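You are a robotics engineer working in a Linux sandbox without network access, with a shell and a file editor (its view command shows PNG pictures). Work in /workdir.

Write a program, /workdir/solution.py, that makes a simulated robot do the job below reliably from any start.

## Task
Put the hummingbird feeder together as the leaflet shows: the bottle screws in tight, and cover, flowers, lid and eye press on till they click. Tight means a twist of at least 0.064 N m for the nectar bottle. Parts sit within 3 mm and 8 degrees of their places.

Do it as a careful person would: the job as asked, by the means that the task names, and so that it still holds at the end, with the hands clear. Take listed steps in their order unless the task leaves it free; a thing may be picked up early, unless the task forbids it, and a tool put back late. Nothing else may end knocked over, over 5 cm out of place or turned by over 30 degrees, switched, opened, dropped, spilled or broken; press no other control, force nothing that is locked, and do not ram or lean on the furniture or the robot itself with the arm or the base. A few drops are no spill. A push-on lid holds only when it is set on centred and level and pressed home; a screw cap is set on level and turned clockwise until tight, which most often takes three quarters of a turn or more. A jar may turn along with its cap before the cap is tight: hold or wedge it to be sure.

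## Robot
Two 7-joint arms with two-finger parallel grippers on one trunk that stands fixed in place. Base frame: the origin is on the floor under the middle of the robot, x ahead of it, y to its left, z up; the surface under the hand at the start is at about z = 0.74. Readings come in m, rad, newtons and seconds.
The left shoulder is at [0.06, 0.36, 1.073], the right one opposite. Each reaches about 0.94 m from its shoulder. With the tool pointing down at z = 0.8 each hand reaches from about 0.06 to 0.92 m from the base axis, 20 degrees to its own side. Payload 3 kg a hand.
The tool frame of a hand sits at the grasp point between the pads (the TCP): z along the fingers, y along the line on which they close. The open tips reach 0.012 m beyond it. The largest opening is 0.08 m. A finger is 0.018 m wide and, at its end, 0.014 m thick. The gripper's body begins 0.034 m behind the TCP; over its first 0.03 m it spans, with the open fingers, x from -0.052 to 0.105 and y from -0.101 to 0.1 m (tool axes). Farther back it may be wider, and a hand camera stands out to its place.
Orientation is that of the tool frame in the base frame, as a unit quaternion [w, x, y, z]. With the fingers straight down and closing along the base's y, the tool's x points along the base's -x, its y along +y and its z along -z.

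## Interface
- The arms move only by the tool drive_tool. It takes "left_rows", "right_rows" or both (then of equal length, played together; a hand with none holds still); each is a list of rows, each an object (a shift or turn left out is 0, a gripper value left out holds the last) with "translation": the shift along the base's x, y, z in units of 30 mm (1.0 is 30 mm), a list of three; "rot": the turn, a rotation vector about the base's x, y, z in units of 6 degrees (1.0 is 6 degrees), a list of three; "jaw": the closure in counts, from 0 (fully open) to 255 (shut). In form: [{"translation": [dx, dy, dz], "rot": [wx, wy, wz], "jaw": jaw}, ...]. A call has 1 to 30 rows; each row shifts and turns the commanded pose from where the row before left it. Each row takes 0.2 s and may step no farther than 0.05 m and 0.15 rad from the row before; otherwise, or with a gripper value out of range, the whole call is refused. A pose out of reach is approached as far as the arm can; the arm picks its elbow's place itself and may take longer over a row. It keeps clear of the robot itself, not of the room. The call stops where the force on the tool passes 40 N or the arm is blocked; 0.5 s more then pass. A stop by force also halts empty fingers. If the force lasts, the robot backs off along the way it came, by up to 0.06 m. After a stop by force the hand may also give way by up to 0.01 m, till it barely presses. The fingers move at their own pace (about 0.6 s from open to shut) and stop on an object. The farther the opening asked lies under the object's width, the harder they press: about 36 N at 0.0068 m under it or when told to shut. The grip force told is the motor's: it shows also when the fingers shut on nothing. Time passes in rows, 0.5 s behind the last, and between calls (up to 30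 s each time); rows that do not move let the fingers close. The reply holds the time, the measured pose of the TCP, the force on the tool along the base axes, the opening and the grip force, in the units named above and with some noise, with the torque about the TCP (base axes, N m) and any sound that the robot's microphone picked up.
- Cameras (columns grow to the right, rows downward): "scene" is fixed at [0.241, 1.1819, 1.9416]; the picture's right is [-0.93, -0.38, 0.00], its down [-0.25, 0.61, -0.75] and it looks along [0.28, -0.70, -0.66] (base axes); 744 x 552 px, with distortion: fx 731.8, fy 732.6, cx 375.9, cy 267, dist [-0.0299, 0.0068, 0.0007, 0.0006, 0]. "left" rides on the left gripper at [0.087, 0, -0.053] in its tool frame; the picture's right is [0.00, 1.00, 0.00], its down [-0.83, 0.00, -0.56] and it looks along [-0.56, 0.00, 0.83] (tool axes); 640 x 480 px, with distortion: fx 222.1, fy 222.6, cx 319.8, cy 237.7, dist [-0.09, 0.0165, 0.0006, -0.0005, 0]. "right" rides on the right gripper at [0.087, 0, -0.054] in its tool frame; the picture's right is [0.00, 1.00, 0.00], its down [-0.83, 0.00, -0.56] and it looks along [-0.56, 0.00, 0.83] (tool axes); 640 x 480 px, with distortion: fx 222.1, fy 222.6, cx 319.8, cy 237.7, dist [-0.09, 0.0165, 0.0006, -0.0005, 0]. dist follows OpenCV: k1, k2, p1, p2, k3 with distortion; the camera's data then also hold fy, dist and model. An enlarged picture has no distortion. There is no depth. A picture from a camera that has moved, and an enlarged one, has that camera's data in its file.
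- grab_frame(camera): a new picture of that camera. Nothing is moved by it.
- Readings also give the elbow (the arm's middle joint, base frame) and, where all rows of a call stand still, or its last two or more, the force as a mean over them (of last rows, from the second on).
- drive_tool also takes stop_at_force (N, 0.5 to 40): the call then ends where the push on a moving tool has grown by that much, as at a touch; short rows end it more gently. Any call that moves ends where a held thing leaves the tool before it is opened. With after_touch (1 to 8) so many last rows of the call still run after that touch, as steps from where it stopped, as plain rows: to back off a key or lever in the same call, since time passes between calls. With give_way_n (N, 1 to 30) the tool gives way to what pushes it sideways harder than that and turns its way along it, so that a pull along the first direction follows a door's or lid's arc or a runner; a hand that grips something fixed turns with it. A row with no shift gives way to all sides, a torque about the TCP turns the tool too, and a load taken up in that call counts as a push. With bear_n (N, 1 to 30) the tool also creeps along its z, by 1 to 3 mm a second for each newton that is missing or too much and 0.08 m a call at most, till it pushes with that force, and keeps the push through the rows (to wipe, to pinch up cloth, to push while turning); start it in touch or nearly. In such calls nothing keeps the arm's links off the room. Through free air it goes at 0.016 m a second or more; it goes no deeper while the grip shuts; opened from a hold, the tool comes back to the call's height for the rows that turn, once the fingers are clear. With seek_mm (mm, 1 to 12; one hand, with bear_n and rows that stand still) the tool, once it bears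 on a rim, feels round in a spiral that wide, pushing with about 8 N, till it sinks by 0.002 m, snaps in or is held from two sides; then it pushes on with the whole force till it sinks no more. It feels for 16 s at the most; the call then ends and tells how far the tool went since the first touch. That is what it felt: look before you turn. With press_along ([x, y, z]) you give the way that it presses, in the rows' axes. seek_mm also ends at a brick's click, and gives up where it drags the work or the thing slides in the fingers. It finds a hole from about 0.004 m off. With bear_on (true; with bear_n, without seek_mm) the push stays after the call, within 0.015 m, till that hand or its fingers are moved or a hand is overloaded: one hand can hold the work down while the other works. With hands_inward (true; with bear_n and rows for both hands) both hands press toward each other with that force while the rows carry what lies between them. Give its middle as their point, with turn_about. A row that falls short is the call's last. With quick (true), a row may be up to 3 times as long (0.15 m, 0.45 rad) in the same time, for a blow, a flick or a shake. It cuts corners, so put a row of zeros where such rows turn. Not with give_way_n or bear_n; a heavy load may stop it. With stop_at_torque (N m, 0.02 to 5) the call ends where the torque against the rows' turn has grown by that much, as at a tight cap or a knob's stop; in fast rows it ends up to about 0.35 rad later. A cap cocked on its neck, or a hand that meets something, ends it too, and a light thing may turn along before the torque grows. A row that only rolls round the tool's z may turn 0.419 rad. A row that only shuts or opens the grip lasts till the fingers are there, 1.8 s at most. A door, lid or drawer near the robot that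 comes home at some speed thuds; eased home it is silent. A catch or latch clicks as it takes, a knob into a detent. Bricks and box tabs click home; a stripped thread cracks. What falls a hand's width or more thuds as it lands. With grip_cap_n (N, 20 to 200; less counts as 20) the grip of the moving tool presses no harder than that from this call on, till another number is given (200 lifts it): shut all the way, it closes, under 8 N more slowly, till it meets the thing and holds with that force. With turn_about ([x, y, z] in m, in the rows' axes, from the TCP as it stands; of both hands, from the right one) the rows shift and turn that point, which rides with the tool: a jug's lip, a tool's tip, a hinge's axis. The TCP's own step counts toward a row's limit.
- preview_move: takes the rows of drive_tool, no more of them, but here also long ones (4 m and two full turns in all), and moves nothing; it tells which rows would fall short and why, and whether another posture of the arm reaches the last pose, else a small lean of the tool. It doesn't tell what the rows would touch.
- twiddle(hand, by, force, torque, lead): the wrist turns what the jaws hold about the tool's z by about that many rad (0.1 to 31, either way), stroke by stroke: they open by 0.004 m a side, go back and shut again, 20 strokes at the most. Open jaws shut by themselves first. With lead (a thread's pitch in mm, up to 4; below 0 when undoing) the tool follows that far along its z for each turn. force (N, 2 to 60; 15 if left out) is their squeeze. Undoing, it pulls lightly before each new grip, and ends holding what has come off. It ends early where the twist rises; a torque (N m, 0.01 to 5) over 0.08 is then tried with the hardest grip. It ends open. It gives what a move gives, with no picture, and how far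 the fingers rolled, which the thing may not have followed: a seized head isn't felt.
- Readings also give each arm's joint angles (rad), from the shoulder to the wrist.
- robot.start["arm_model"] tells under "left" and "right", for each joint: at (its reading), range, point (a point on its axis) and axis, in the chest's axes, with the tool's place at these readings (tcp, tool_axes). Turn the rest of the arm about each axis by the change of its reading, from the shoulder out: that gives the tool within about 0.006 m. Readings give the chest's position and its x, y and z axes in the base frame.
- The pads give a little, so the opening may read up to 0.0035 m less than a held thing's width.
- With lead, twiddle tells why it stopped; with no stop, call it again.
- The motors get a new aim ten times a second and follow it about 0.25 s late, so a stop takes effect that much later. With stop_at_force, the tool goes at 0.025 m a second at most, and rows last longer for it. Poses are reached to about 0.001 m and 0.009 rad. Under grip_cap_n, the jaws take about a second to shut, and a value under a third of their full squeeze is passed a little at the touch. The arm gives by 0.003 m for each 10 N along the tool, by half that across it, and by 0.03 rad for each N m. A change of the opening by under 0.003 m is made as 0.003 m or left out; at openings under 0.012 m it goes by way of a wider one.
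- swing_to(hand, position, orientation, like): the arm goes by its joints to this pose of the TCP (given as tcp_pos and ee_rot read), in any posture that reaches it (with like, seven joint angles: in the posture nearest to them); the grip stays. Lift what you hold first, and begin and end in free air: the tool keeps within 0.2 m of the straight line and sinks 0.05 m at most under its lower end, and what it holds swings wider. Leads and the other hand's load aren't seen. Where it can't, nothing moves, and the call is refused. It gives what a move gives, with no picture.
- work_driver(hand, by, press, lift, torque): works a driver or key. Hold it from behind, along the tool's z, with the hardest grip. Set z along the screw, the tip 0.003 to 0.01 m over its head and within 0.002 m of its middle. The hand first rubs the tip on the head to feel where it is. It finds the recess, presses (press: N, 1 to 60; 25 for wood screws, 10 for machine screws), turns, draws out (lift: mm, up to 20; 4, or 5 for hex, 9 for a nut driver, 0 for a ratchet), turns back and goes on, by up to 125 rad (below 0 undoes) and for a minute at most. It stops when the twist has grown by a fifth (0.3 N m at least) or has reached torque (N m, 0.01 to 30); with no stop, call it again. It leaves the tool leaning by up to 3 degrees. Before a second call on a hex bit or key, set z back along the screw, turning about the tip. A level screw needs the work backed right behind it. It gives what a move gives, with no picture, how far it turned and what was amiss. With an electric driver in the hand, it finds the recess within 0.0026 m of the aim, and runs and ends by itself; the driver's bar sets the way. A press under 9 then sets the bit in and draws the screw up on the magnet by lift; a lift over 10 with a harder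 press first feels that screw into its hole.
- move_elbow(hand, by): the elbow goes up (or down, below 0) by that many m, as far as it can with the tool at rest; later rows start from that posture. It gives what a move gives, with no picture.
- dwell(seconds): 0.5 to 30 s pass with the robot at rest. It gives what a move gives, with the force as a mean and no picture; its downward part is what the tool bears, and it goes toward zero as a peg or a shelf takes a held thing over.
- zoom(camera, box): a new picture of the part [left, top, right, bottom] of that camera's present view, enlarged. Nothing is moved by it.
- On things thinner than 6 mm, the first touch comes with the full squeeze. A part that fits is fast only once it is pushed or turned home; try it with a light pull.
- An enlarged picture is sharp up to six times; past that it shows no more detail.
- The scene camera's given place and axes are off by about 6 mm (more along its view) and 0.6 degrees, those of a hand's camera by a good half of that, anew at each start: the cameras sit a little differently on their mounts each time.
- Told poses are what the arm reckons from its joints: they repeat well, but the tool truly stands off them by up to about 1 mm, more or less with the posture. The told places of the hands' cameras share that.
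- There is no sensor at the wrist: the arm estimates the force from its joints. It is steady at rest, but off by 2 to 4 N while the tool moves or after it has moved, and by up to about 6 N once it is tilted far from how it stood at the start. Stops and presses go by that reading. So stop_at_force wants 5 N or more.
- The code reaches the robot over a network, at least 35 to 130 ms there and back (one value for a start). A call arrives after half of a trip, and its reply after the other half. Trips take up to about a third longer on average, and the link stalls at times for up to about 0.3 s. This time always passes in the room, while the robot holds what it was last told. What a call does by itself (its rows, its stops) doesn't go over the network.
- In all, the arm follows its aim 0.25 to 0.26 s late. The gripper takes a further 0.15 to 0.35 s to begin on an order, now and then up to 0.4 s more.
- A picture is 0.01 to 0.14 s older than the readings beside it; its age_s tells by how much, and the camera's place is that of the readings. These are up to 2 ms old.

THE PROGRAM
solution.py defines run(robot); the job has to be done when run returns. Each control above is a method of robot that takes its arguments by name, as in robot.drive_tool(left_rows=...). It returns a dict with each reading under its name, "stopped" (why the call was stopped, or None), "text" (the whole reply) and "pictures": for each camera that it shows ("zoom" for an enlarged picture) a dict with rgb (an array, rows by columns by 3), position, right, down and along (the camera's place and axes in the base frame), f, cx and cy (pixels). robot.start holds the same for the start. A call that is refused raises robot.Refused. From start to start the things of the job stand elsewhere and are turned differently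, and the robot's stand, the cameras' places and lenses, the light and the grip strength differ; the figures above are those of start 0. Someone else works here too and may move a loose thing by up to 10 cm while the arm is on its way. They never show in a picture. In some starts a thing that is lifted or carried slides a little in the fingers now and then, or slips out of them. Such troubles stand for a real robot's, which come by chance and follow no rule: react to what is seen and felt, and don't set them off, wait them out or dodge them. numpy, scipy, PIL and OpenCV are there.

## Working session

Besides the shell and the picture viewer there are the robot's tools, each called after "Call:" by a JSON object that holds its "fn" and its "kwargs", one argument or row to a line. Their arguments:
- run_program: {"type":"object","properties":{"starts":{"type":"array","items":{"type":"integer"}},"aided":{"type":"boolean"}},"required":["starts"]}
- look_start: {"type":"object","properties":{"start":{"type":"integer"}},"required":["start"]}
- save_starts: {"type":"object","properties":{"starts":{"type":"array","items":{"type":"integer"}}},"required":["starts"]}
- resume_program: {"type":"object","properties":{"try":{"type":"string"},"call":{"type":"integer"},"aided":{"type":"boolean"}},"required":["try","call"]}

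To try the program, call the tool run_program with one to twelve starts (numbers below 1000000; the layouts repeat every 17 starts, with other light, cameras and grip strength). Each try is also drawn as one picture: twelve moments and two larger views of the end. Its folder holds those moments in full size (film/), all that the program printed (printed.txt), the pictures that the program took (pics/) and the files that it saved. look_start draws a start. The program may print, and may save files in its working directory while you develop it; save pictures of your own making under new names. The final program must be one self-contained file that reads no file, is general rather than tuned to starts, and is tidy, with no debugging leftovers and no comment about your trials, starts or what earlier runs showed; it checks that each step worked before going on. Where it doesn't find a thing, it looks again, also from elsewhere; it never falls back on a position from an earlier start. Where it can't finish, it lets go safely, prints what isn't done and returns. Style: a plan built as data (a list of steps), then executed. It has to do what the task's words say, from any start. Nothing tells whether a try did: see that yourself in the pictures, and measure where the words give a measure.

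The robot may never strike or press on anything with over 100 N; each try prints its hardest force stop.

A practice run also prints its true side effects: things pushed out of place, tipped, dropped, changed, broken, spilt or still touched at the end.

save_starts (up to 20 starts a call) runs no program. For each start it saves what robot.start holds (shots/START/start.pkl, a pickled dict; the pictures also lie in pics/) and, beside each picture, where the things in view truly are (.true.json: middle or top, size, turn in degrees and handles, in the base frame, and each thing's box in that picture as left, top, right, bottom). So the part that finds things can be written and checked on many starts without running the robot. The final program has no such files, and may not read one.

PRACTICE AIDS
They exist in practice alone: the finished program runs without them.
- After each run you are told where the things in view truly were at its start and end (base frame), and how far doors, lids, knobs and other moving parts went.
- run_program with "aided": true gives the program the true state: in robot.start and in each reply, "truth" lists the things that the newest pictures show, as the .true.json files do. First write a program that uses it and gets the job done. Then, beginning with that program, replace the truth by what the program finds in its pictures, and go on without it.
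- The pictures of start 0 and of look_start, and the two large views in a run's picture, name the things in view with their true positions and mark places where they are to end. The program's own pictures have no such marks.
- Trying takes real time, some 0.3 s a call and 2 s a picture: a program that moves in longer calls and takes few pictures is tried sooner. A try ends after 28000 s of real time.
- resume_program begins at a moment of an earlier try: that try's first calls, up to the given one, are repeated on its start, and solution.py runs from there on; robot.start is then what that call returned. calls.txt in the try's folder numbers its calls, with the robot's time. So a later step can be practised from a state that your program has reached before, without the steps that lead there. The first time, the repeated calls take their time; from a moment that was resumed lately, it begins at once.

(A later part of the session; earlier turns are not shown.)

```bash
cd /workdir && cat dev/p3_view.py && cat dev/lib0.py
```

```text
# ---------------------------------------------------------------- pictures

def hand_blocks(gap):
    """The hand in its tool frame, as maps from the unit cube to each of its blocks."""
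    def block(x, y, z, lean=0.0):
        size = np.diag([x[1] - x[0], y[1] - y[0], z[1] - z[0]]).astype(float)
        size[1, 2] = lean
        return frame(size * MM, np.array([x[0], y[0], z[0]]) * MM)

    half = gap / MM / 2
    finger = [block((-9, 9), (half, half + 14), (-7.5, 12)),
              block((-10, 10), (half + 16, half + 27), (-25, -7.5), lean=-10.5),
              block((-10.5, 10.5), (half + 10, half + 27), (-34, -25))]
    body = [block((-21, 21), (-102, 102), (-60, -34)), block((-29, 29), (-102, 102), (-112, -60)),
            block((-52, -29), (-17, 17), (-79, -41)), block((74, 110), (-15, 15), (-81, -46))]
    return np.array(finger + [np.diag([1.0, -1, 1, 1]) @ b for b in finger] + body)


def behind_blocks(points, eye, blocks):
    into = inverse(blocks)
    start, ray = apply(into, points), apply(into, eye[None]) - apply(into, points)
    ray[np.abs(ray) < 1e-9] = 1e-9
    a, b = (0.02 - start) / ray, (0.98 - start) / ray
    enter, leave = np.minimum(a, b).max(-1), np.maximum(a, b).min(-1)
    return ((enter < leave) & (leave > 0) & (enter < 1)).any(0)


class View:
    """A picture with the pose of its camera; `blocks` are the parts of the hand that it may show."""

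    def __init__(self, picture, pose, blocks=None):
        self.rgb, self.pose, self.blocks = picture["rgb"], pose, blocks
        self.focal = np.array([picture["f"], picture.get("fy", picture["f"])])
        self.centre = np.array([picture["cx"], picture["cy"]])
        self.dist = np.asarray(picture.get("dist", np.zeros(5)), float)
        self.size = np.array(self.rgb.shape[1::-1])
        self.eye = pose[:3, 3]
        self.cache = {}

    def project(self, points):
        local = (points - self.eye) @ self.pose[:3, :3]
        plane = local[..., :2] / np.maximum(local[..., 2:], 1e-4)
        if self.dist.any():
            square = np.minimum(dot(plane, plane), 6.0)[..., None]
            plane = plane * (1 + self.dist[0] * square + self.dist[1] * square ** 2)
        return plane * self.focal + self.centre

    def shows(self, points, border=3):
        pixels = self.project(points)
        inside = ((pixels > border) & (pixels < self.size - 1 - border)).all(-1)
        if self.blocks is not None and inside.any():
            inside[inside] = ~behind_blocks(points[inside], self.eye, self.blocks)
        return inside

    def scale(self, point):
        """Pixels per metre at a point."""
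        return self.focal[0] / max((point - self.eye) @ self.pose[:3, 2], 1e-3)

    def smooth(self, blur):
        """Colours on a scale where a step counts by its ratio, in shade as in sunlight."""
        if blur not in self.cache:
            self.cache[blur] = cv2.GaussianBlur(100 * np.log(self.rgb.astype(np.float32) + 40), (0, 0), blur)
        return self.cache[blur]

    def edges(self, reach):
        """Edge strength times (cos, sin) of twice the edge's direction, spread over `reach` pixels."""
        key = ("edges", max(1, round(reach)))
        if key not in self.cache:
            gx, gy = (cv2.Sobel(self.smooth(1.2), cv2.CV_32F, *order) / 8 for order in ((1, 0), (0, 1)))
            power = dot(gx, gx) + dot(gy, gy)
            field_ = np.stack([dot(gx, gx) - dot(gy, gy), 2 * dot(gx, gy)], -1) / (power + 3.0 ** 2)[..., None]
            self.cache[key] = cv2.GaussianBlur(field_, (0, 0), key[1]) * np.hypot(1, key[1] / 2)
        return self.cache[key]


def sample(image, pixels):
    pixels = pixels.astype(np.float32)
    return cv2.remap(image, pixels[..., 0], pixels[..., 1], cv2.INTER_LINEAR, borderMode=cv2.BORDER_REPLICATE)


def trace(shape, pose, view, most, others=()):
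    """The visible outline: indices, points, pixels, unit normals in the picture and weights."""
    index, silhouette = shape.outline(spot(inverse(pose), view.eye), most)
    points = apply(pose, shape.points[index])
    seen = view.shows(points)
    for other, place in others:
        into = inverse(place)
        seen[seen] = ~other.hides(apply(into, points[seen]), spot(into, view.eye))
    index, points = index[seen], points[seen]
    pixels = view.project(points)
    along = unit(view.project(points + 1e-4 * shape.tangents[index] @ pose[:3, :3].T) - pixels)
    return index, points, pixels, along[:, ::-1] * [-1, 1], np.where(silhouette[seen], 1.0, 0.5)


def find_edges(view, pixels, normals, reach):
    """Along each normal, the offset of the best edge within `reach` pixels and how sure it is."""
    steps = np.arange(-np.ceil(reach) - 2, np.ceil(reach) + 2.1, 0.5)
    colours = sample(view.smooth(0.9), pixels[:, None] + steps[:, None] * normals[:, None])
    slope, steps = norm(colours[:, 2:] - colours[:, :-2]), steps[2:-2]
    before, here, after = slope[:, :-2], slope[:, 1:-1], slope[:, 2:]
    sure = np.where((here >= before) & (here > after), here ** 2 / (here ** 2 + 4.0 ** 2), 0)
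    best = (sure * np.exp(-0.5 * (steps / reach) ** 2)).argmax(1)
    before, here, after, sure = (a[np.arange(len(best)), best] for a in (before, here, after, sure))
    return steps[best] + 0.25 * (before - after) / np.minimum(before - 2 * here + after, -1e-6), sure


@dataclass
class Match:
    """A shape fitted to pictures; `support` is the share of its outline that lies on edges."""
    pose: np.ndarray
    support: float
    seen: int = 0


def refine(shape, pose, views, slack, reaches=(1.5, 1.0, 0.6, 0.4, 0.3), axes=EYE3, others=(), most=320):
    """Pull a shape's outline onto the edges of the views.

    `slack` is how far it may shift (mm) along and turn (degrees) about the `axes`; `reaches` is how
    far, in mm, edges are looked for in each round.
    """
    stiff = np.diag(1 / (np.array(slack, float) * np.repeat([MM, DEG], 3)) ** 2)
    first, moved = pose, np.zeros(6)
    pivot = spot(first, shape.middle)
    for reach in reaches:
        rows, misses, weights, widths = [], [], [], []
        for view in views:
            _, points, pixels, normals, weight = trace(shape, pose, view, most, others)
            if len(points) < 6:
                continue
            width = max(reach * MM * view.scale(pivot), 2.0)
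            miss, sure = find_edges(view, pixels, normals, width)
            pull = np.stack([dot(view.project(points + 1e-4 * axis) - pixels, normals) for axis in EYE3], 1) / 1e-4
            arm = points - spot(pose, shape.middle)
            rows.append(np.hstack([pull @ axes, np.cross(arm, pull) @ axes]))
            misses.append(miss), weights.append(weight * sure), widths.append(np.full(len(miss), width / 3))
        if not rows:
            return Match(first, 0.0)
        rows, misses, weights, widths = map(np.concatenate, (rows, misses, weights, widths))
        step = np.zeros(6)
        for narrowing in (2.0, 1.4, 1.0, 1.0):
            trust = 0.3 * weights / ((widths * narrowing) ** 2 + (misses - rows @ step) ** 2)
            step = np.linalg.solve((rows.T * trust) @ rows + stiff, (rows.T * trust) @ misses - stiff @ moved)
        moved = moved + step
        spin = turn(axes @ moved[3:])
        pose = frame(spin @ first[:3, :3], spin @ (first[:3, 3] - pivot) + pivot + axes @ moved[:3])
    hits = total = seen = 0
    for view in views:
        _, points, pixels, normals, weight = trace(shape, pose, view, most, others)
        if len(points) >= 6:
            width = max(0.3 * MM * view.scale(pivot), 1.3)
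            miss, sure = find_edges(view, pixels, normals, width)
            hits += weight @ (sure * np.exp(-0.5 * (miss / width) ** 4))
            total, seen = total + weight.sum(), seen + len(points)
    return Match(pose, hits / max(total, 20), seen)


def scan(shape, poses, shifts, views, grain, others=(), keep=4):
    """The best few of the given poses, each moved by the shift that lays its outline best on edges."""
    found = []
    for pose in poses:
        score, total = np.zeros(len(shifts)), 0.0
        for view in views:
            _, points, _, normals, weight = trace(shape, pose, view, 130, others)
            if len(points) >= 6:
                edges = view.edges(0.5 * grain * view.scale(points[0]))
                doubled = np.stack([normals[:, 0] ** 2 - normals[:, 1] ** 2, 2 * normals[:, 0] * normals[:, 1]], 1)
                score += np.minimum(dot(sample(edges, view.project(points + shifts[:, None])), doubled), 1) @ weight
                total += weight.sum()
        found.append((score.max() / (total + 8), shifted(pose, shifts[score.argmax()])))
    return [pose for _, pose in sorted(found, key=lambda pair: -pair[0])[:keep]]
import numpy as np, pickle, time
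from scipy.spatial.transform import Rotation as Rot
DOWN=np.diag([-1.,1,-1])
def quat2R(q): return Rot.from_quat([q[1],q[2],q[3],q[0]]).as_matrix()
def R2quat(R):
    q=Rot.from_matrix(R).as_quat(); return [float(q[3]),float(q[0]),float(q[1]),float(q[2])]
def rv(v): return Rot.from_rotvec(np.array(v,float)).as_matrix()
def rz(a): return rv([0,0,np.radians(a)])
def jaw(gap): return int(np.clip(round(255*(1-gap/0.08)),0,255))
class B:
    def __init__(s,robot):
        s.r=robot; s.s=dict(robot.start); s.truth=robot.start.get('truth')
    def call(s,name,verbose=False,**k):
        r=getattr(s.r,name)(**k); s.s.update(r)
        if verbose: print('>>',name,{a:b for a,b in k.items() if 'rows' not in a},'\n  ',r['text'].replace('\n',' | '),'\n   stopped:',r['stopped'], list(r.get('pictures',{})))
        return r
    def pose(s,h): return np.array(s.s[h+'_tcp_pos']),quat2R(s.s[h+'_ee_rot'])
    def rows(s,h,p,R=None,step=0.04,astep=0.14,gap=None,n=None):
        p0,R0=s.pose(h); R=R0 if R is None else R
        d=np.array(p)-p0; w=Rot.from_matrix(R@R0.T).as_rotvec()
        n=n or int(max(1,np.ceil(np.linalg.norm(d)/step),np.ceil(np.linalg.norm(w)/astep)))
        rows=[{'translation':(d/n/0.03).tolist(),'rot':(np.degrees(w)/n/6).tolist()} for _ in range(n)]
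        if gap is not None: rows[0]['jaw']=jaw(gap)
        return rows
    def move(s,h,p,R=None,verbose=False,step=0.04,astep=0.14,gap=None,**k):
        rows=s.rows(h,p,R,step,astep,gap)
        for i in range(0,len(rows),30):
            r=s.call('drive_tool',verbose,**{h+'_rows':rows[i:i+30]},**k)
            if r['stopped']: print('STOPPED',r['stopped'][:100]); break
        return r
    def grip(s,h,gap,verbose=False,**k):
        return s.call('drive_tool',verbose,**{h+'_rows':[{'jaw':jaw(gap)}]},**k)
    def find(s,name,all=False):
        r=s.call('grab_frame',camera='scene')
        T=[t for t in r['truth'] if name in t['name']]
        return T if all else T[0]
    def zoom_at(s,cam,X,half):
        c=s.cam(cam); d=np.array(X)-c['position']; x,y,z=d@c['right'],d@c['down'],d@c['along']
        x/=z;y/=z;r2=x*x+y*y;k=1+c['dist'][0]*r2+c['dist'][1]*r2*r2
        u,v=c['cx']+c['f']*x*k,c['cy']+c['f']*y*k
        h=max(half*c['f']/z,20)
        H,W=c['rgb'].shape[:2]
        return s.call('zoom',camera=cam,box=[int(max(0,u-h*4/3)),int(max(0,v-h)),int(min(W,u+h*4/3)),int(min(H,v+h))])
    def cam(s,cam):
        if not hasattr(s,'c0'):
            s.c0={}
            st=s.r.start
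            for c in ('scene','left','right'):
                p=st.get('pictures',{}).get(c)
                if p is None: p=s.call('grab_frame',camera=c)['pictures'][c]
                p=dict(p)
                if c!='scene':
                    t,R=np.array(st[c+'_tcp_pos']),quat2R(st[c+'_ee_rot'])
                    p['position']=R.T@(p['position']-t)
                    for a in ('right','down','along'): p[a]=R.T@p[a]
                s.c0[c]=p
        p=dict(s.c0[cam])
        if cam!='scene':
            t,R=s.pose(cam); p['position']=R@p['position']+t
            for a in ('right','down','along'): p[a]=R@p[a]
        return p
    def say(s,tag,h,r):
        keep=[l for l in r['text'].split('\n') if not (l.startswith(('left','right','chest','clock')))]
        print(f"[{tag}] t={s.s['clock']} p={s.s[h+'_tcp_pos']} F={s.s[h+'_wrist_force']} M={s.s[h+'_ft_torque']} gap={s.s[h+'_finger_gap']} g={s.s[h+'_grip_force']} stop={(r['stopped'] or '')[:70]}",[l for l in keep if l!=r['stopped']], [k for k in r if not k.startswith(('left','right','chest','clock','text','stopped','truth','pictures'))])
    def tr(s,*names):
        r=s.call('grab_frame',camera='scene')
        print('   truth:',[(t['name'].split()[-1],t['centre'],t['yaw'],t['tilt']) for t in r['truth'] if any(n in t['name'] for n in names)])
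    def still(s,h,n,**k):
        return s.call('drive_tool',**{h+'_rows':[{'translation':[0,0,0]}]*n},**k)
```

```bash
cd /workdir && cat dev/shapefit.py dev/m4.py dev/m5.py dev/m6.py dev/m7.py tools_layout.py
```

```text
exec(open('/workdir/dev/p1_geom.py').read()); exec(open('/workdir/dev/p3_view.py').read())
import pickle
np.set_printoptions(precision=2,suppress=True,linewidth=170)
def quat2R(q): return Rotation.from_quat([q[1],q[2],q[3],q[0]]).as_matrix()
def campose(p):
    R=np.array([p['right'],p['down'],p['along']]).T; u,_,vt=np.linalg.svd(R); return frame(u@vt,p['position'])
RUNS={4:'004_start4',12:'006_start12',15:'006_start15',9:'006_start9'}
DATA={s:pickle.load(open(f'/workdir/runs/{r}/data.pkl','rb')) for s,r in RUNS.items()}
import json
def truth(s,name):
    o={}
    for c in ('scene','left','right'):
        for t in json.load(open(f'/workdir/shots/{s}/pics/000_{c}.true.json'))['things']:
            if t['name']==name: o[tuple(t['centre'])]=t
    return list(o.values())
def mkview(d,cal):
    tool=frame(quat2R(d['rot']),d['tcp']); c=campose(d['pic'])
    c=frame(c[:3,:3]@turn(cal[3:]),c[:3,3]+tool[:3,:3]@cal[:3])
    v=View(d['pic'],c,tool@hand_blocks(d['gap'])[:7]); v.tool=tool; v.raw=campose(d['pic']); v.d=d
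    return v
def overlay(items,out,cols=4,w=480):
    ims=[]
    for shape,pose,v in items:
        im=v.rgb.copy(); _,_,px,_,wt=trace(shape,pose,v,400)
        for p,k in zip(px,wt): cv2.circle(im,(int(p[0]*16),int(p[1]*16)),16,(0,255,0) if k==1 else (0,160,255),-1,cv2.LINE_AA,4)
        ims.append(cv2.resize(im,(w,w*3//4),interpolation=cv2.INTER_AREA))
    while len(ims)%cols: ims.append(ims[0]*0)
    cv2.imwrite(out,np.vstack([np.hstack(ims[i:i+cols]) for i in range(0,len(ims),cols)])[...,::-1])
def fitshape(make,par,sig,groups,reaches,slack=(3,3,0.15,0.05,0.05,20),cal=None,viewsig=0.15):
    """groups: list of [pose, views]; returns params. cal: if given, list of per-group 6-vectors that are also fitted"""
    names=list(par); p0=np.array([par[k] for k in names],float); p=p0.copy(); sg=np.array([sig.get(k,sig['*']) for k in names]); n=len(p)
    nv=sum(len(g[1]) for g in groups); G=len(groups); N=n+12*G+3*nv
    acc=np.zeros(N); pri=np.concatenate([sg]+[np.array(slack)*np.repeat([MM,DEG],3)]*G+[np.repeat([4e-3,1e-2],3) if cal is not None else np.full(6,1e-9)]*G+[np.full(3*nv,viewsig*MM)])
    for reach in reaches:
        S=make(dict(zip(names,p)))
        def ends(S): return np.concatenate([q.start for q in S.pieces]),np.concatenate([q.end for q in S.pieces])
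        dS=[]
        for k in range(n):
            q=p.copy(); q[k]+=1e-3; a,b=ends(make(dict(zip(names,q)))); dS.append((a[S.edge]+S.share[:,None]*(b-a)[S.edge]-S.points)/1e-3)
        dS=np.array(dS); J=[];r=[];W=[];Wd=[]; vi=0
        for gi,(pose,views) in enumerate(groups):
            for v in views:
                o=n+12*G+3*vi; vi+=1; ps=shifted(pose,acc[o:o+3])
                idx,pts,px,nr,w=trace(S,ps,v,500)
                if len(idx)<6: continue
                width=max(reach*MM*v.scale(pts[0]),2); miss,sure=find_edges(v,px,nr,width)
                pull=np.stack([dot(v.project(pts+1e-4*a)-px,nr) for a in EYE3],1)/1e-4
                j=np.zeros((len(idx),N)); j[:,:n]=np.einsum('kni,ni->nk',dS[:,idx],pull@pose[:3,:3])
                j[:,n+6*gi:n+6*gi+6]=np.hstack([pull,np.cross(pts-pose[:3,3],pull)])
                j[:,n+6*G+6*gi:n+6*G+6*gi+6]=-np.hstack([pull@v.tool[:3,:3],np.cross(pts-v.eye,pull)@v.pose[:3,:3]])
                j[:,o:o+3]=pull; J.append(j);r.append(miss);W.append(w*sure);Wd.append(np.full(len(idx),width/3))
        J,r,W,Wd=map(np.concatenate,(J,r,W,Wd)); st=np.zeros(N)
        for nar in (2,1.4,1,1,1):
            t=0.3*W/((Wd*nar)**2+(r-J@st)**2); Js=J*pri
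            st=np.linalg.solve((Js.T*t)@Js+np.eye(N),(Js.T*t)@r-acc/pri)*pri
        acc+=st; p=p0+acc[:n]
        for gi,g in enumerate(groups):
            s=st[n+6*gi:n+6*gi+6]; g[0]=frame(turn(s[3:])@g[0][:3,:3],g[0][:3,3]+s[:3])
            if cal is not None:
                cal[gi]+=st[n+6*G+6*gi:n+6*G+6*gi+6]
                for v in g[1]:
                    v.pose=frame(v.raw[:3,:3]@turn(cal[gi][3:]),v.raw[:3,3]+v.tool[:3,:3]@cal[gi][:3]); v.eye=v.pose[:3,3]
    print('median miss px',np.median(abs(r)).round(2),'view shifts rms mm',(acc[n+12*G:].std()/MM).round(2))
    res=dict(zip(names,np.round(p,2).tolist())); print(res)
    for g in groups: print('  pose',g[0][:3,3]/MM,'tilt',(angle_between(g[0][:3,2],UP)/DEG).round(1),'yaw',(heading(g[0][:3,0])/DEG).round(1))
    return res
exec(open('shapefit.py').read())
def cover(p):
    R,t,b,Rc,H,Ri,c,rh,ch,Rh=[p[k] for k in 'R t b Rc H Ri c rh ch Rh'.split()]
    body=Piece([(8,0),(54,0),(55,1),(55,b),(R,b),(R,t),(Rc,t),(Rc,H-p['co']),(Rc-p['co'],H),(Ri+c,H),(Ri,H-c),(Ri,t+2),(8,t+2),(8,0)],72)
    holes=[Piece([(0,t+1),(rh+ch,t+1),(rh+ch+0.001,t),(rh+ch,t),(rh,t-ch),(rh,t-10),(0,t-10)][0:0]+[(0,t+0.001),(rh+ch+0.3,t+0.001),(rh+ch,t),(rh,t-ch),(rh,t-10),(0,t-10)],16,frame(place=Rh*MM*level(k*72*DEG)),hole=True) for k in range(0)]
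    for k in range(5):
        h=Piece([(rh+ch+0.1,t),(rh+ch,t),(rh,t-ch),(rh,1),(0,1),(0,t),(rh+ch+0.1,t)],20,frame(place=Rh*MM*level(k*72*DEG)),hole=True)
        kill=np.ones(len(h.start),bool); kill[20:60]=False; h.end[kill]=h.start[kill]; holes.append(h)
    return Shape([body]+holes,4)
par=dict(R=60,t=14,b=8,Rc=21,H=34,Ri=15.3,c=1.6,rh=3.9,ch=1,Rh=43,co=0.4)
cal=[np.zeros(6) for s in RUNS]; groups=[]
for s in RUNS:
    t=truth(s,'feeder cover')[0]
    groups.append([frame(about(UP,t['yaw']*DEG),t['centre'][:2]+[0.74]),[mkview(d,np.zeros(6)) for d in DATA[s] if d['tag']=='cover']])
fitshape(cover,par,{'*':0.01},groups,[4,3,2,1.5,1],slack=(3,3,1,0.05,0.05,20),cal=cal)
par=fitshape(cover,par,{'*':0.5,'t':0.01,'R':0.01},groups,[0.8,0.6,0.5,0.5,0.5],slack=(3,3,1,0.05,0.05,20),cal=cal,viewsig=0.2)
print(np.array(cal)*1000); pickle.dump(dict(zip(RUNS,cal)),open('cal.pkl','wb'))
overlay([(cover(par),g[0],g[1][k]) for g in groups for k in (0,5,11)],'/tmp/a.png')
exec(open('shapefit.py').read())
CAL=pickle.load(open('cal.pkl','rb'))
def groups_for(name,starts=(12,15,9),z=0.74):
    G=[]
    for s in starts:
        D=[d for d in DATA[s] if d['tag']==name]
        if not D: continue
        X=D[0].get('X'); T=truth(s,name)
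        t=min(T,key=lambda t:norm(np.array(t['centre'])-X)) if X is not None else T[0]
        print(s,t['centre'],t['yaw'],t['tilt'])
        G.append([frame(about(UP,t['yaw']*DEG),t['centre'][:2]+[z]),[mkview(d,CAL[s]) for d in D]])
    return G
def flower(p):
    g=lambda s:[p[k] for k in s.split()]
    rs,zs,rd,z0,z1,R,lob,ry,H,cy,rk=g('rs zs rd z0 z1 R lob ry H cy rk')
    return Shape([Piece([(0,0),(rs-p['c0'],0),(rs,p['c0']),(rs,zs),(rd,zs),(rd,z0+0.3),(0,z0+0.3)],24),
      Piece([(0,z0),(R,z0),(R,z1-p['ch']),(R-p['ch'],z1),(0,z1)],60,lobes=lob/100),
      Piece([(0,z1),(ry,z1),(ry,H-cy),(ry-cy*0.3,H-cy*0.3),(ry-cy,H),(rk,H),(0,H)],24,marks=(5,))],1.0)
if 'NOMAIN' not in globals():
    par=dict(rs=3.9,zs=13,rd=9.5,z0=14,z1=21,R=11,lob=9,ry=4.6,H=24,cy=1.2,rk=1.3,c0=0.3,ch=0.4)
    G=groups_for('feeder flower')
    fitshape(flower,par,{'*':0.01},G,[2,1.5,1,1],slack=(3,3,1,0.05,0.05,20))
    par=fitshape(flower,par,{'*':0.7,'lob':3,'H':0.05},G,[0.8,0.6,0.5,0.4,0.3,0.3,0.2],slack=(3,3,1,0.05,0.05,20),viewsig=0.2)
    overlay([(flower(par),g[0],g[1][k]) for g in G[:2] for k in (0,2,3,4)],'/tmp/a.png',w=400)
NOMAIN=1
exec(open('m5.py').read())
for s in DATA:
    from collections import Counter
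    print(s,Counter(d['tag'] for d in DATA[s]))
items=[]
def valve(p): return Shape([Piece([(0,0),(p['R'],0),(p['R'],p['h']),(0,p['H'])],32)],1.5)
par=dict(R=11.6,h=18.6,H=23)
G=groups_for('float valve',(4,12,15,9))
fitshape(valve,par,{'*':0.01},G,[2,1.5,1,1],slack=(3,3,0.6,0.05,0.05,20))
par=fitshape(valve,par,{'*':0.7},G,[0.8,0.6,0.5,0.4,0.3,0.3],slack=(3,3,0.5,0.05,0.05,20),viewsig=0.2)
items+=[(valve(par),G[-1][0],G[-1][1][k]) for k in (2,4)]
def lid(p): return Shape([Piece([(p['rh'],4),(0,4),(0,0),(p['r'],0),(p['r'],p['b']),(p['R'],p['b']),(p['R'],p['H']),(p['rh']+p['c'],p['H']),(p['rh'],p['H']-p['c']),(p['rh'],4)],64)],2)
par=dict(R=26.8,r=23,b=8,H=23,rh=4.2,c=1)
G=groups_for('bottle lid',(4,12,15,9))
fitshape(lid,par,{'*':0.01},G,[3,2,1.5,1,1],slack=(3,3,0.6,0.05,0.05,20))
par=fitshape(lid,par,{'*':0.7,'b':2},G,[1.5,1,0.8,0.6,0.5,0.4,0.3,0.3],slack=(3,3,0.5,0.05,0.05,20),viewsig=0.2)
items+=[(lid(par),G[-1][0],G[-1][1][k]) for k in (2,3)]
def eye(p):
    return Shape([Piece([(0,0),(p['rs']-p['c'],0),(p['rs'],p['c']),(p['rs'],p['zs']),(p['R'],p['zs']),(p['R'],p['zc']),(0,p['zc'])],32),
      torus(p['rr'],p['tube'],12,frame(about([1,0,0],90*DEG),[0,0,p['zr']*MM]))],1.2)
par=dict(rs=4,c=1,zs=13,R=7.5,zc=27,rr=12.5,tube=2.5,zr=40)
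G=[]
for s in (4,9):
    D=[d for d in DATA[s] if d['tag']=='hanging eye']
    if not D: continue
    t=truth(s,'hanging eye')[0]; V=[mkview(d,CAL[s]) for d in D]; S=eye(par)
    P=[]
    for yaw in np.arange(0,360,8):
        R=about(UP,yaw*DEG)@about([1,0,0],100*DEG); P.append(frame(R,np.array(t['centre'])-R@[0,0,0.0275]))
    best=scan(S,P,grid(*[np.arange(-4,5)*MM]*2,[0]),V[:3],1.5*MM)
    m=max((refine(S,p,V,(3,3,2,5,5,10)) for p in best),key=lambda m:m.support); print(s,t['yaw'],m.support,m.pose)
    G.append([m.pose,V])
par=fitshape(eye,par,{'*':0.7,'rs':0.2},G,[1,0.8,0.6,0.5,0.4,0.3,0.3],slack=(3,3,1,3,3,20),viewsig=0.2)
items+=[(eye(par),g[0],g[1][k]) for g in G for k in (0,2)]
def basin(p):
    R,Ri,H,f,ro,ri,h=[p[k] for k in 'R Ri H f ro ri h'.split()]
    P=[Piece([(0,0),(R,0),(R,H),(Ri,H),(Ri,f),(ro,f),(ro,h),(ri,h),(ri,f),(0,f)],72),torus(p['rr'],p['tube'],20,frame(place=[0,0,p['zr']*MM]))]
    for k in range(5):
        P.append(Piece([(0,R-1),(p['rs'],R-1),(p['rs'],p['rr']),(0,p['rr'])],12,frame(about(UP,k*72*DEG)@about([0,1,0],90*DEG),[0,0,p['zr']*MM])))
    return Shape(P,4)
par=dict(R=60,Ri=57,H=28,f=4,ro=14,ri=12,h=10,rr=85,tube=2.5,zr=7,rs=2.5)
G=groups_for('feeder basin',(4,12,15,9))
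for g in G:
    ms=[refine(basin(par),g[0]@frame(about(UP,a*DEG)),g[1],(3,3,1,.05,.05,10),(4,3,2,1.5,1,0.6)) for a in np.arange(0,72,6)]
    print([round(m.support,2) for m in ms]); g[0]=max(ms,key=lambda m:m.support).pose
par=fitshape(basin,par,{'*':1.0},G,[2,1.5,1.2,1,0.8,0.6,0.5,0.5],slack=(3,3,0.5,0.05,0.05,20),viewsig=0.2)
items+=[(basin(par),g[0],g[1][k]) for g in G for k in (1,3)]
overlay(items,'/tmp/a.png',w=450)
exec(open('shapefit.py').read())
from scipy.optimize import least_squares
CAL=pickle.load(open('cal.pkl','rb'))
V0=dict(T=(9,1.5,9),A=(9,8,9),B=(9,8,-7.5),C=(9,0.5,-7.5),D=(-9,0.5,-7.5),E=(-10.5,7.5,-7.5),F=(10.5,7,-7.8),G=(10.5,18,-25),H=(-10.5,18,-25),I=(10.5,14.5,-7.8),J=(10.5,26,-25))
SEG=['TA','AB','BC','DE','EH','FG','IJ']
names=list(V0)
def segs(p,gap):
    out=[]
    for k,sg in enumerate((1,-1)):
        v=dict(zip(names,p[k*33:k*33+33].reshape(-1,3)))
        for a,b in SEG: out.append([(v[c]+[0,gap*500,0])*[1,sg,1] for c in (a,b)])
    out.append([[p[66],-35,p[67]],[p[66],35,p[67]]])
    return np.array(out)*MM
p0=np.concatenate([np.array([V0[n] for n in names]).ravel()]*2+[[19,-35]]).astype(float)
views=[]
for gi,s in enumerate(CAL):
    for d in DATA[s]:
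        if d['tag']=='fing':
            v=mkview(d,CAL[s]); v.local=inverse(v.tool)@v.pose; v.gi=gi; v.gap=0.08 if d['gap']>0.079 else d['gap']; views.append(v)
tt=np.linspace(0.12,0.88,9)
def proj(v,p,c):
    v.pose=frame(v.local[:3,:3]@turn(c[3:]),v.local[:3,3]+c[:3]); v.eye=v.pose[:3,3]
    S=segs(p,v.gap); e=v.project(S); px=e[:,:1]+tt[:,None]*(e[:,1:]-e[:,:1]); n=unit(e[:,1]-e[:,0])[:,::-1]*[-1,1]
    return px.reshape(-1,2),np.repeat(n,len(tt),0)
def show(p,C):
    ims=[]
    for v in [views[k] for k in (1,3,9,10)]:
        im=v.rgb.copy(); px,_=proj(v,p,C[v.gi])
        for q in px: cv2.circle(im,(int(q[0]*16),int(q[1]*16)),20,(0,255,0),-1,cv2.LINE_AA,4)
        ims.append(im)
    cv2.imwrite('/tmp/a.png',np.vstack([np.hstack(ims[:2]),np.hstack(ims[2:])])[...,::-1])
PX0=dict(T=((560,84),(430,84)),A=((599,83),(388,84)),B=((616,268),(372,270)),C=((510,267),(478,268)),D=((500,398),(486,398)),E=((585,408),(402,405)),F=((598,272),(392,273)),G=((791,540),(205,543)),H=((690,578),(307,569)),I=((707,272),(279,272)),J=((933,541),(64,545)))
PX8=dict(A=((1800,202),(1088,203)),B=((1851,305),(1038,307)),F=((1842,305),(1050,308)),E=((1802,381),(1091,380)))
def ray(v,q): return v.local[:3,:3]@np.append((np.array(q)/1.5-0.17-v.centre)/v.focal,1)
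for n in PX8:
    for k,sg in enumerate((1,-1)):
        o=views[1].local[:3,3]; a=ray(views[1],PX0[n][k]); b=ray(views[3],np.array(PX8[n][k])-[960,0])
        t=np.linalg.lstsq(np.stack([a,-b],1),-np.array([0,sg*0.04,0]),rcond=None)[0]; print(n,(o+a*t[0])/MM)
for k,sg in enumerate((1,-1)):
    for i,n in enumerate(names):
        o=views[1].local[:3,3]; a=ray(views[1],PX0[n][k]); X=-9.5e-3 if n in 'DEH' else 9.5e-3
        p0[k*33+3*i:k*33+3*i+3]=(o+a*(X-o[0])/a[0])/MM*[1,sg,1]
x=np.concatenate([p0,np.zeros(24)])
for reach in (1.2,0.8,0.6,0.4,0.3,0.3):
    obs=[]
    for v in views:
        px,n=proj(v,x[:68],x[68:].reshape(4,6)[v.gi]*1e-3); m,sure=find_edges(v,px,n,max(2,reach*v.focal[0]/100))
        ok=((px>3)&(px<v.size-4)).all(1); obs.append((px+m[:,None]*n,np.sqrt(sure)*ok))
    def res(x):
        r=[(x[:68]-p0)/1.5,(x[68:].reshape(4,6)/[.3,.3,.5,1.5,1.5,1.5]).ravel()]
        for v,(q,w) in zip(views,obs):
            px,n=proj(v,x[:68],x[68:].reshape(4,6)[v.gi]*1e-3); e=dot(px-q,n)*w; s=reach*2; r.append(np.sign(e)*np.sqrt(np.log1p((e/s)**2))*s/0.6)
        return np.concatenate(r)
    x=least_squares(res,x,max_nfev=8).x; print(np.median(abs(res(x)[92:]))*0.6)
print(dict(zip(names,np.hstack([x[:33].reshape(-1,3),x[33:66].reshape(-1,3)]).round(2).tolist())),x[66:68]); print(x[68:].reshape(4,6))
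show(x[:68],x[68:].reshape(4,6)*1e-3); np.save('fing.npy',x)
import json,pickle,glob
for s in range(17):
    d=pickle.load(open(f'shots/{s}/start.pkl','rb'))
    print('==',s,d['left_tcp_pos'],d['right_tcp_pos'],d['chest position'], d['scene']['position'] if 'scene' in d else d['pictures']['scene']['position'])
    seen={}
    for c in ('scene','left','right'):
        for t in json.load(open(f'shots/{s}/pics/000_{c}.true.json'))['things']:
            seen[(t['name'],tuple(t['centre']))]=t
    for k,t in sorted(seen.items()):
        print('  ',t['name'],t['centre'],t['size'],t['yaw'],t['tilt'],t['foot_top_z'],{a:b for a,b in t.items() if a not in('name','centre','size','yaw','tilt','foot_top_z','box')} or '')
```

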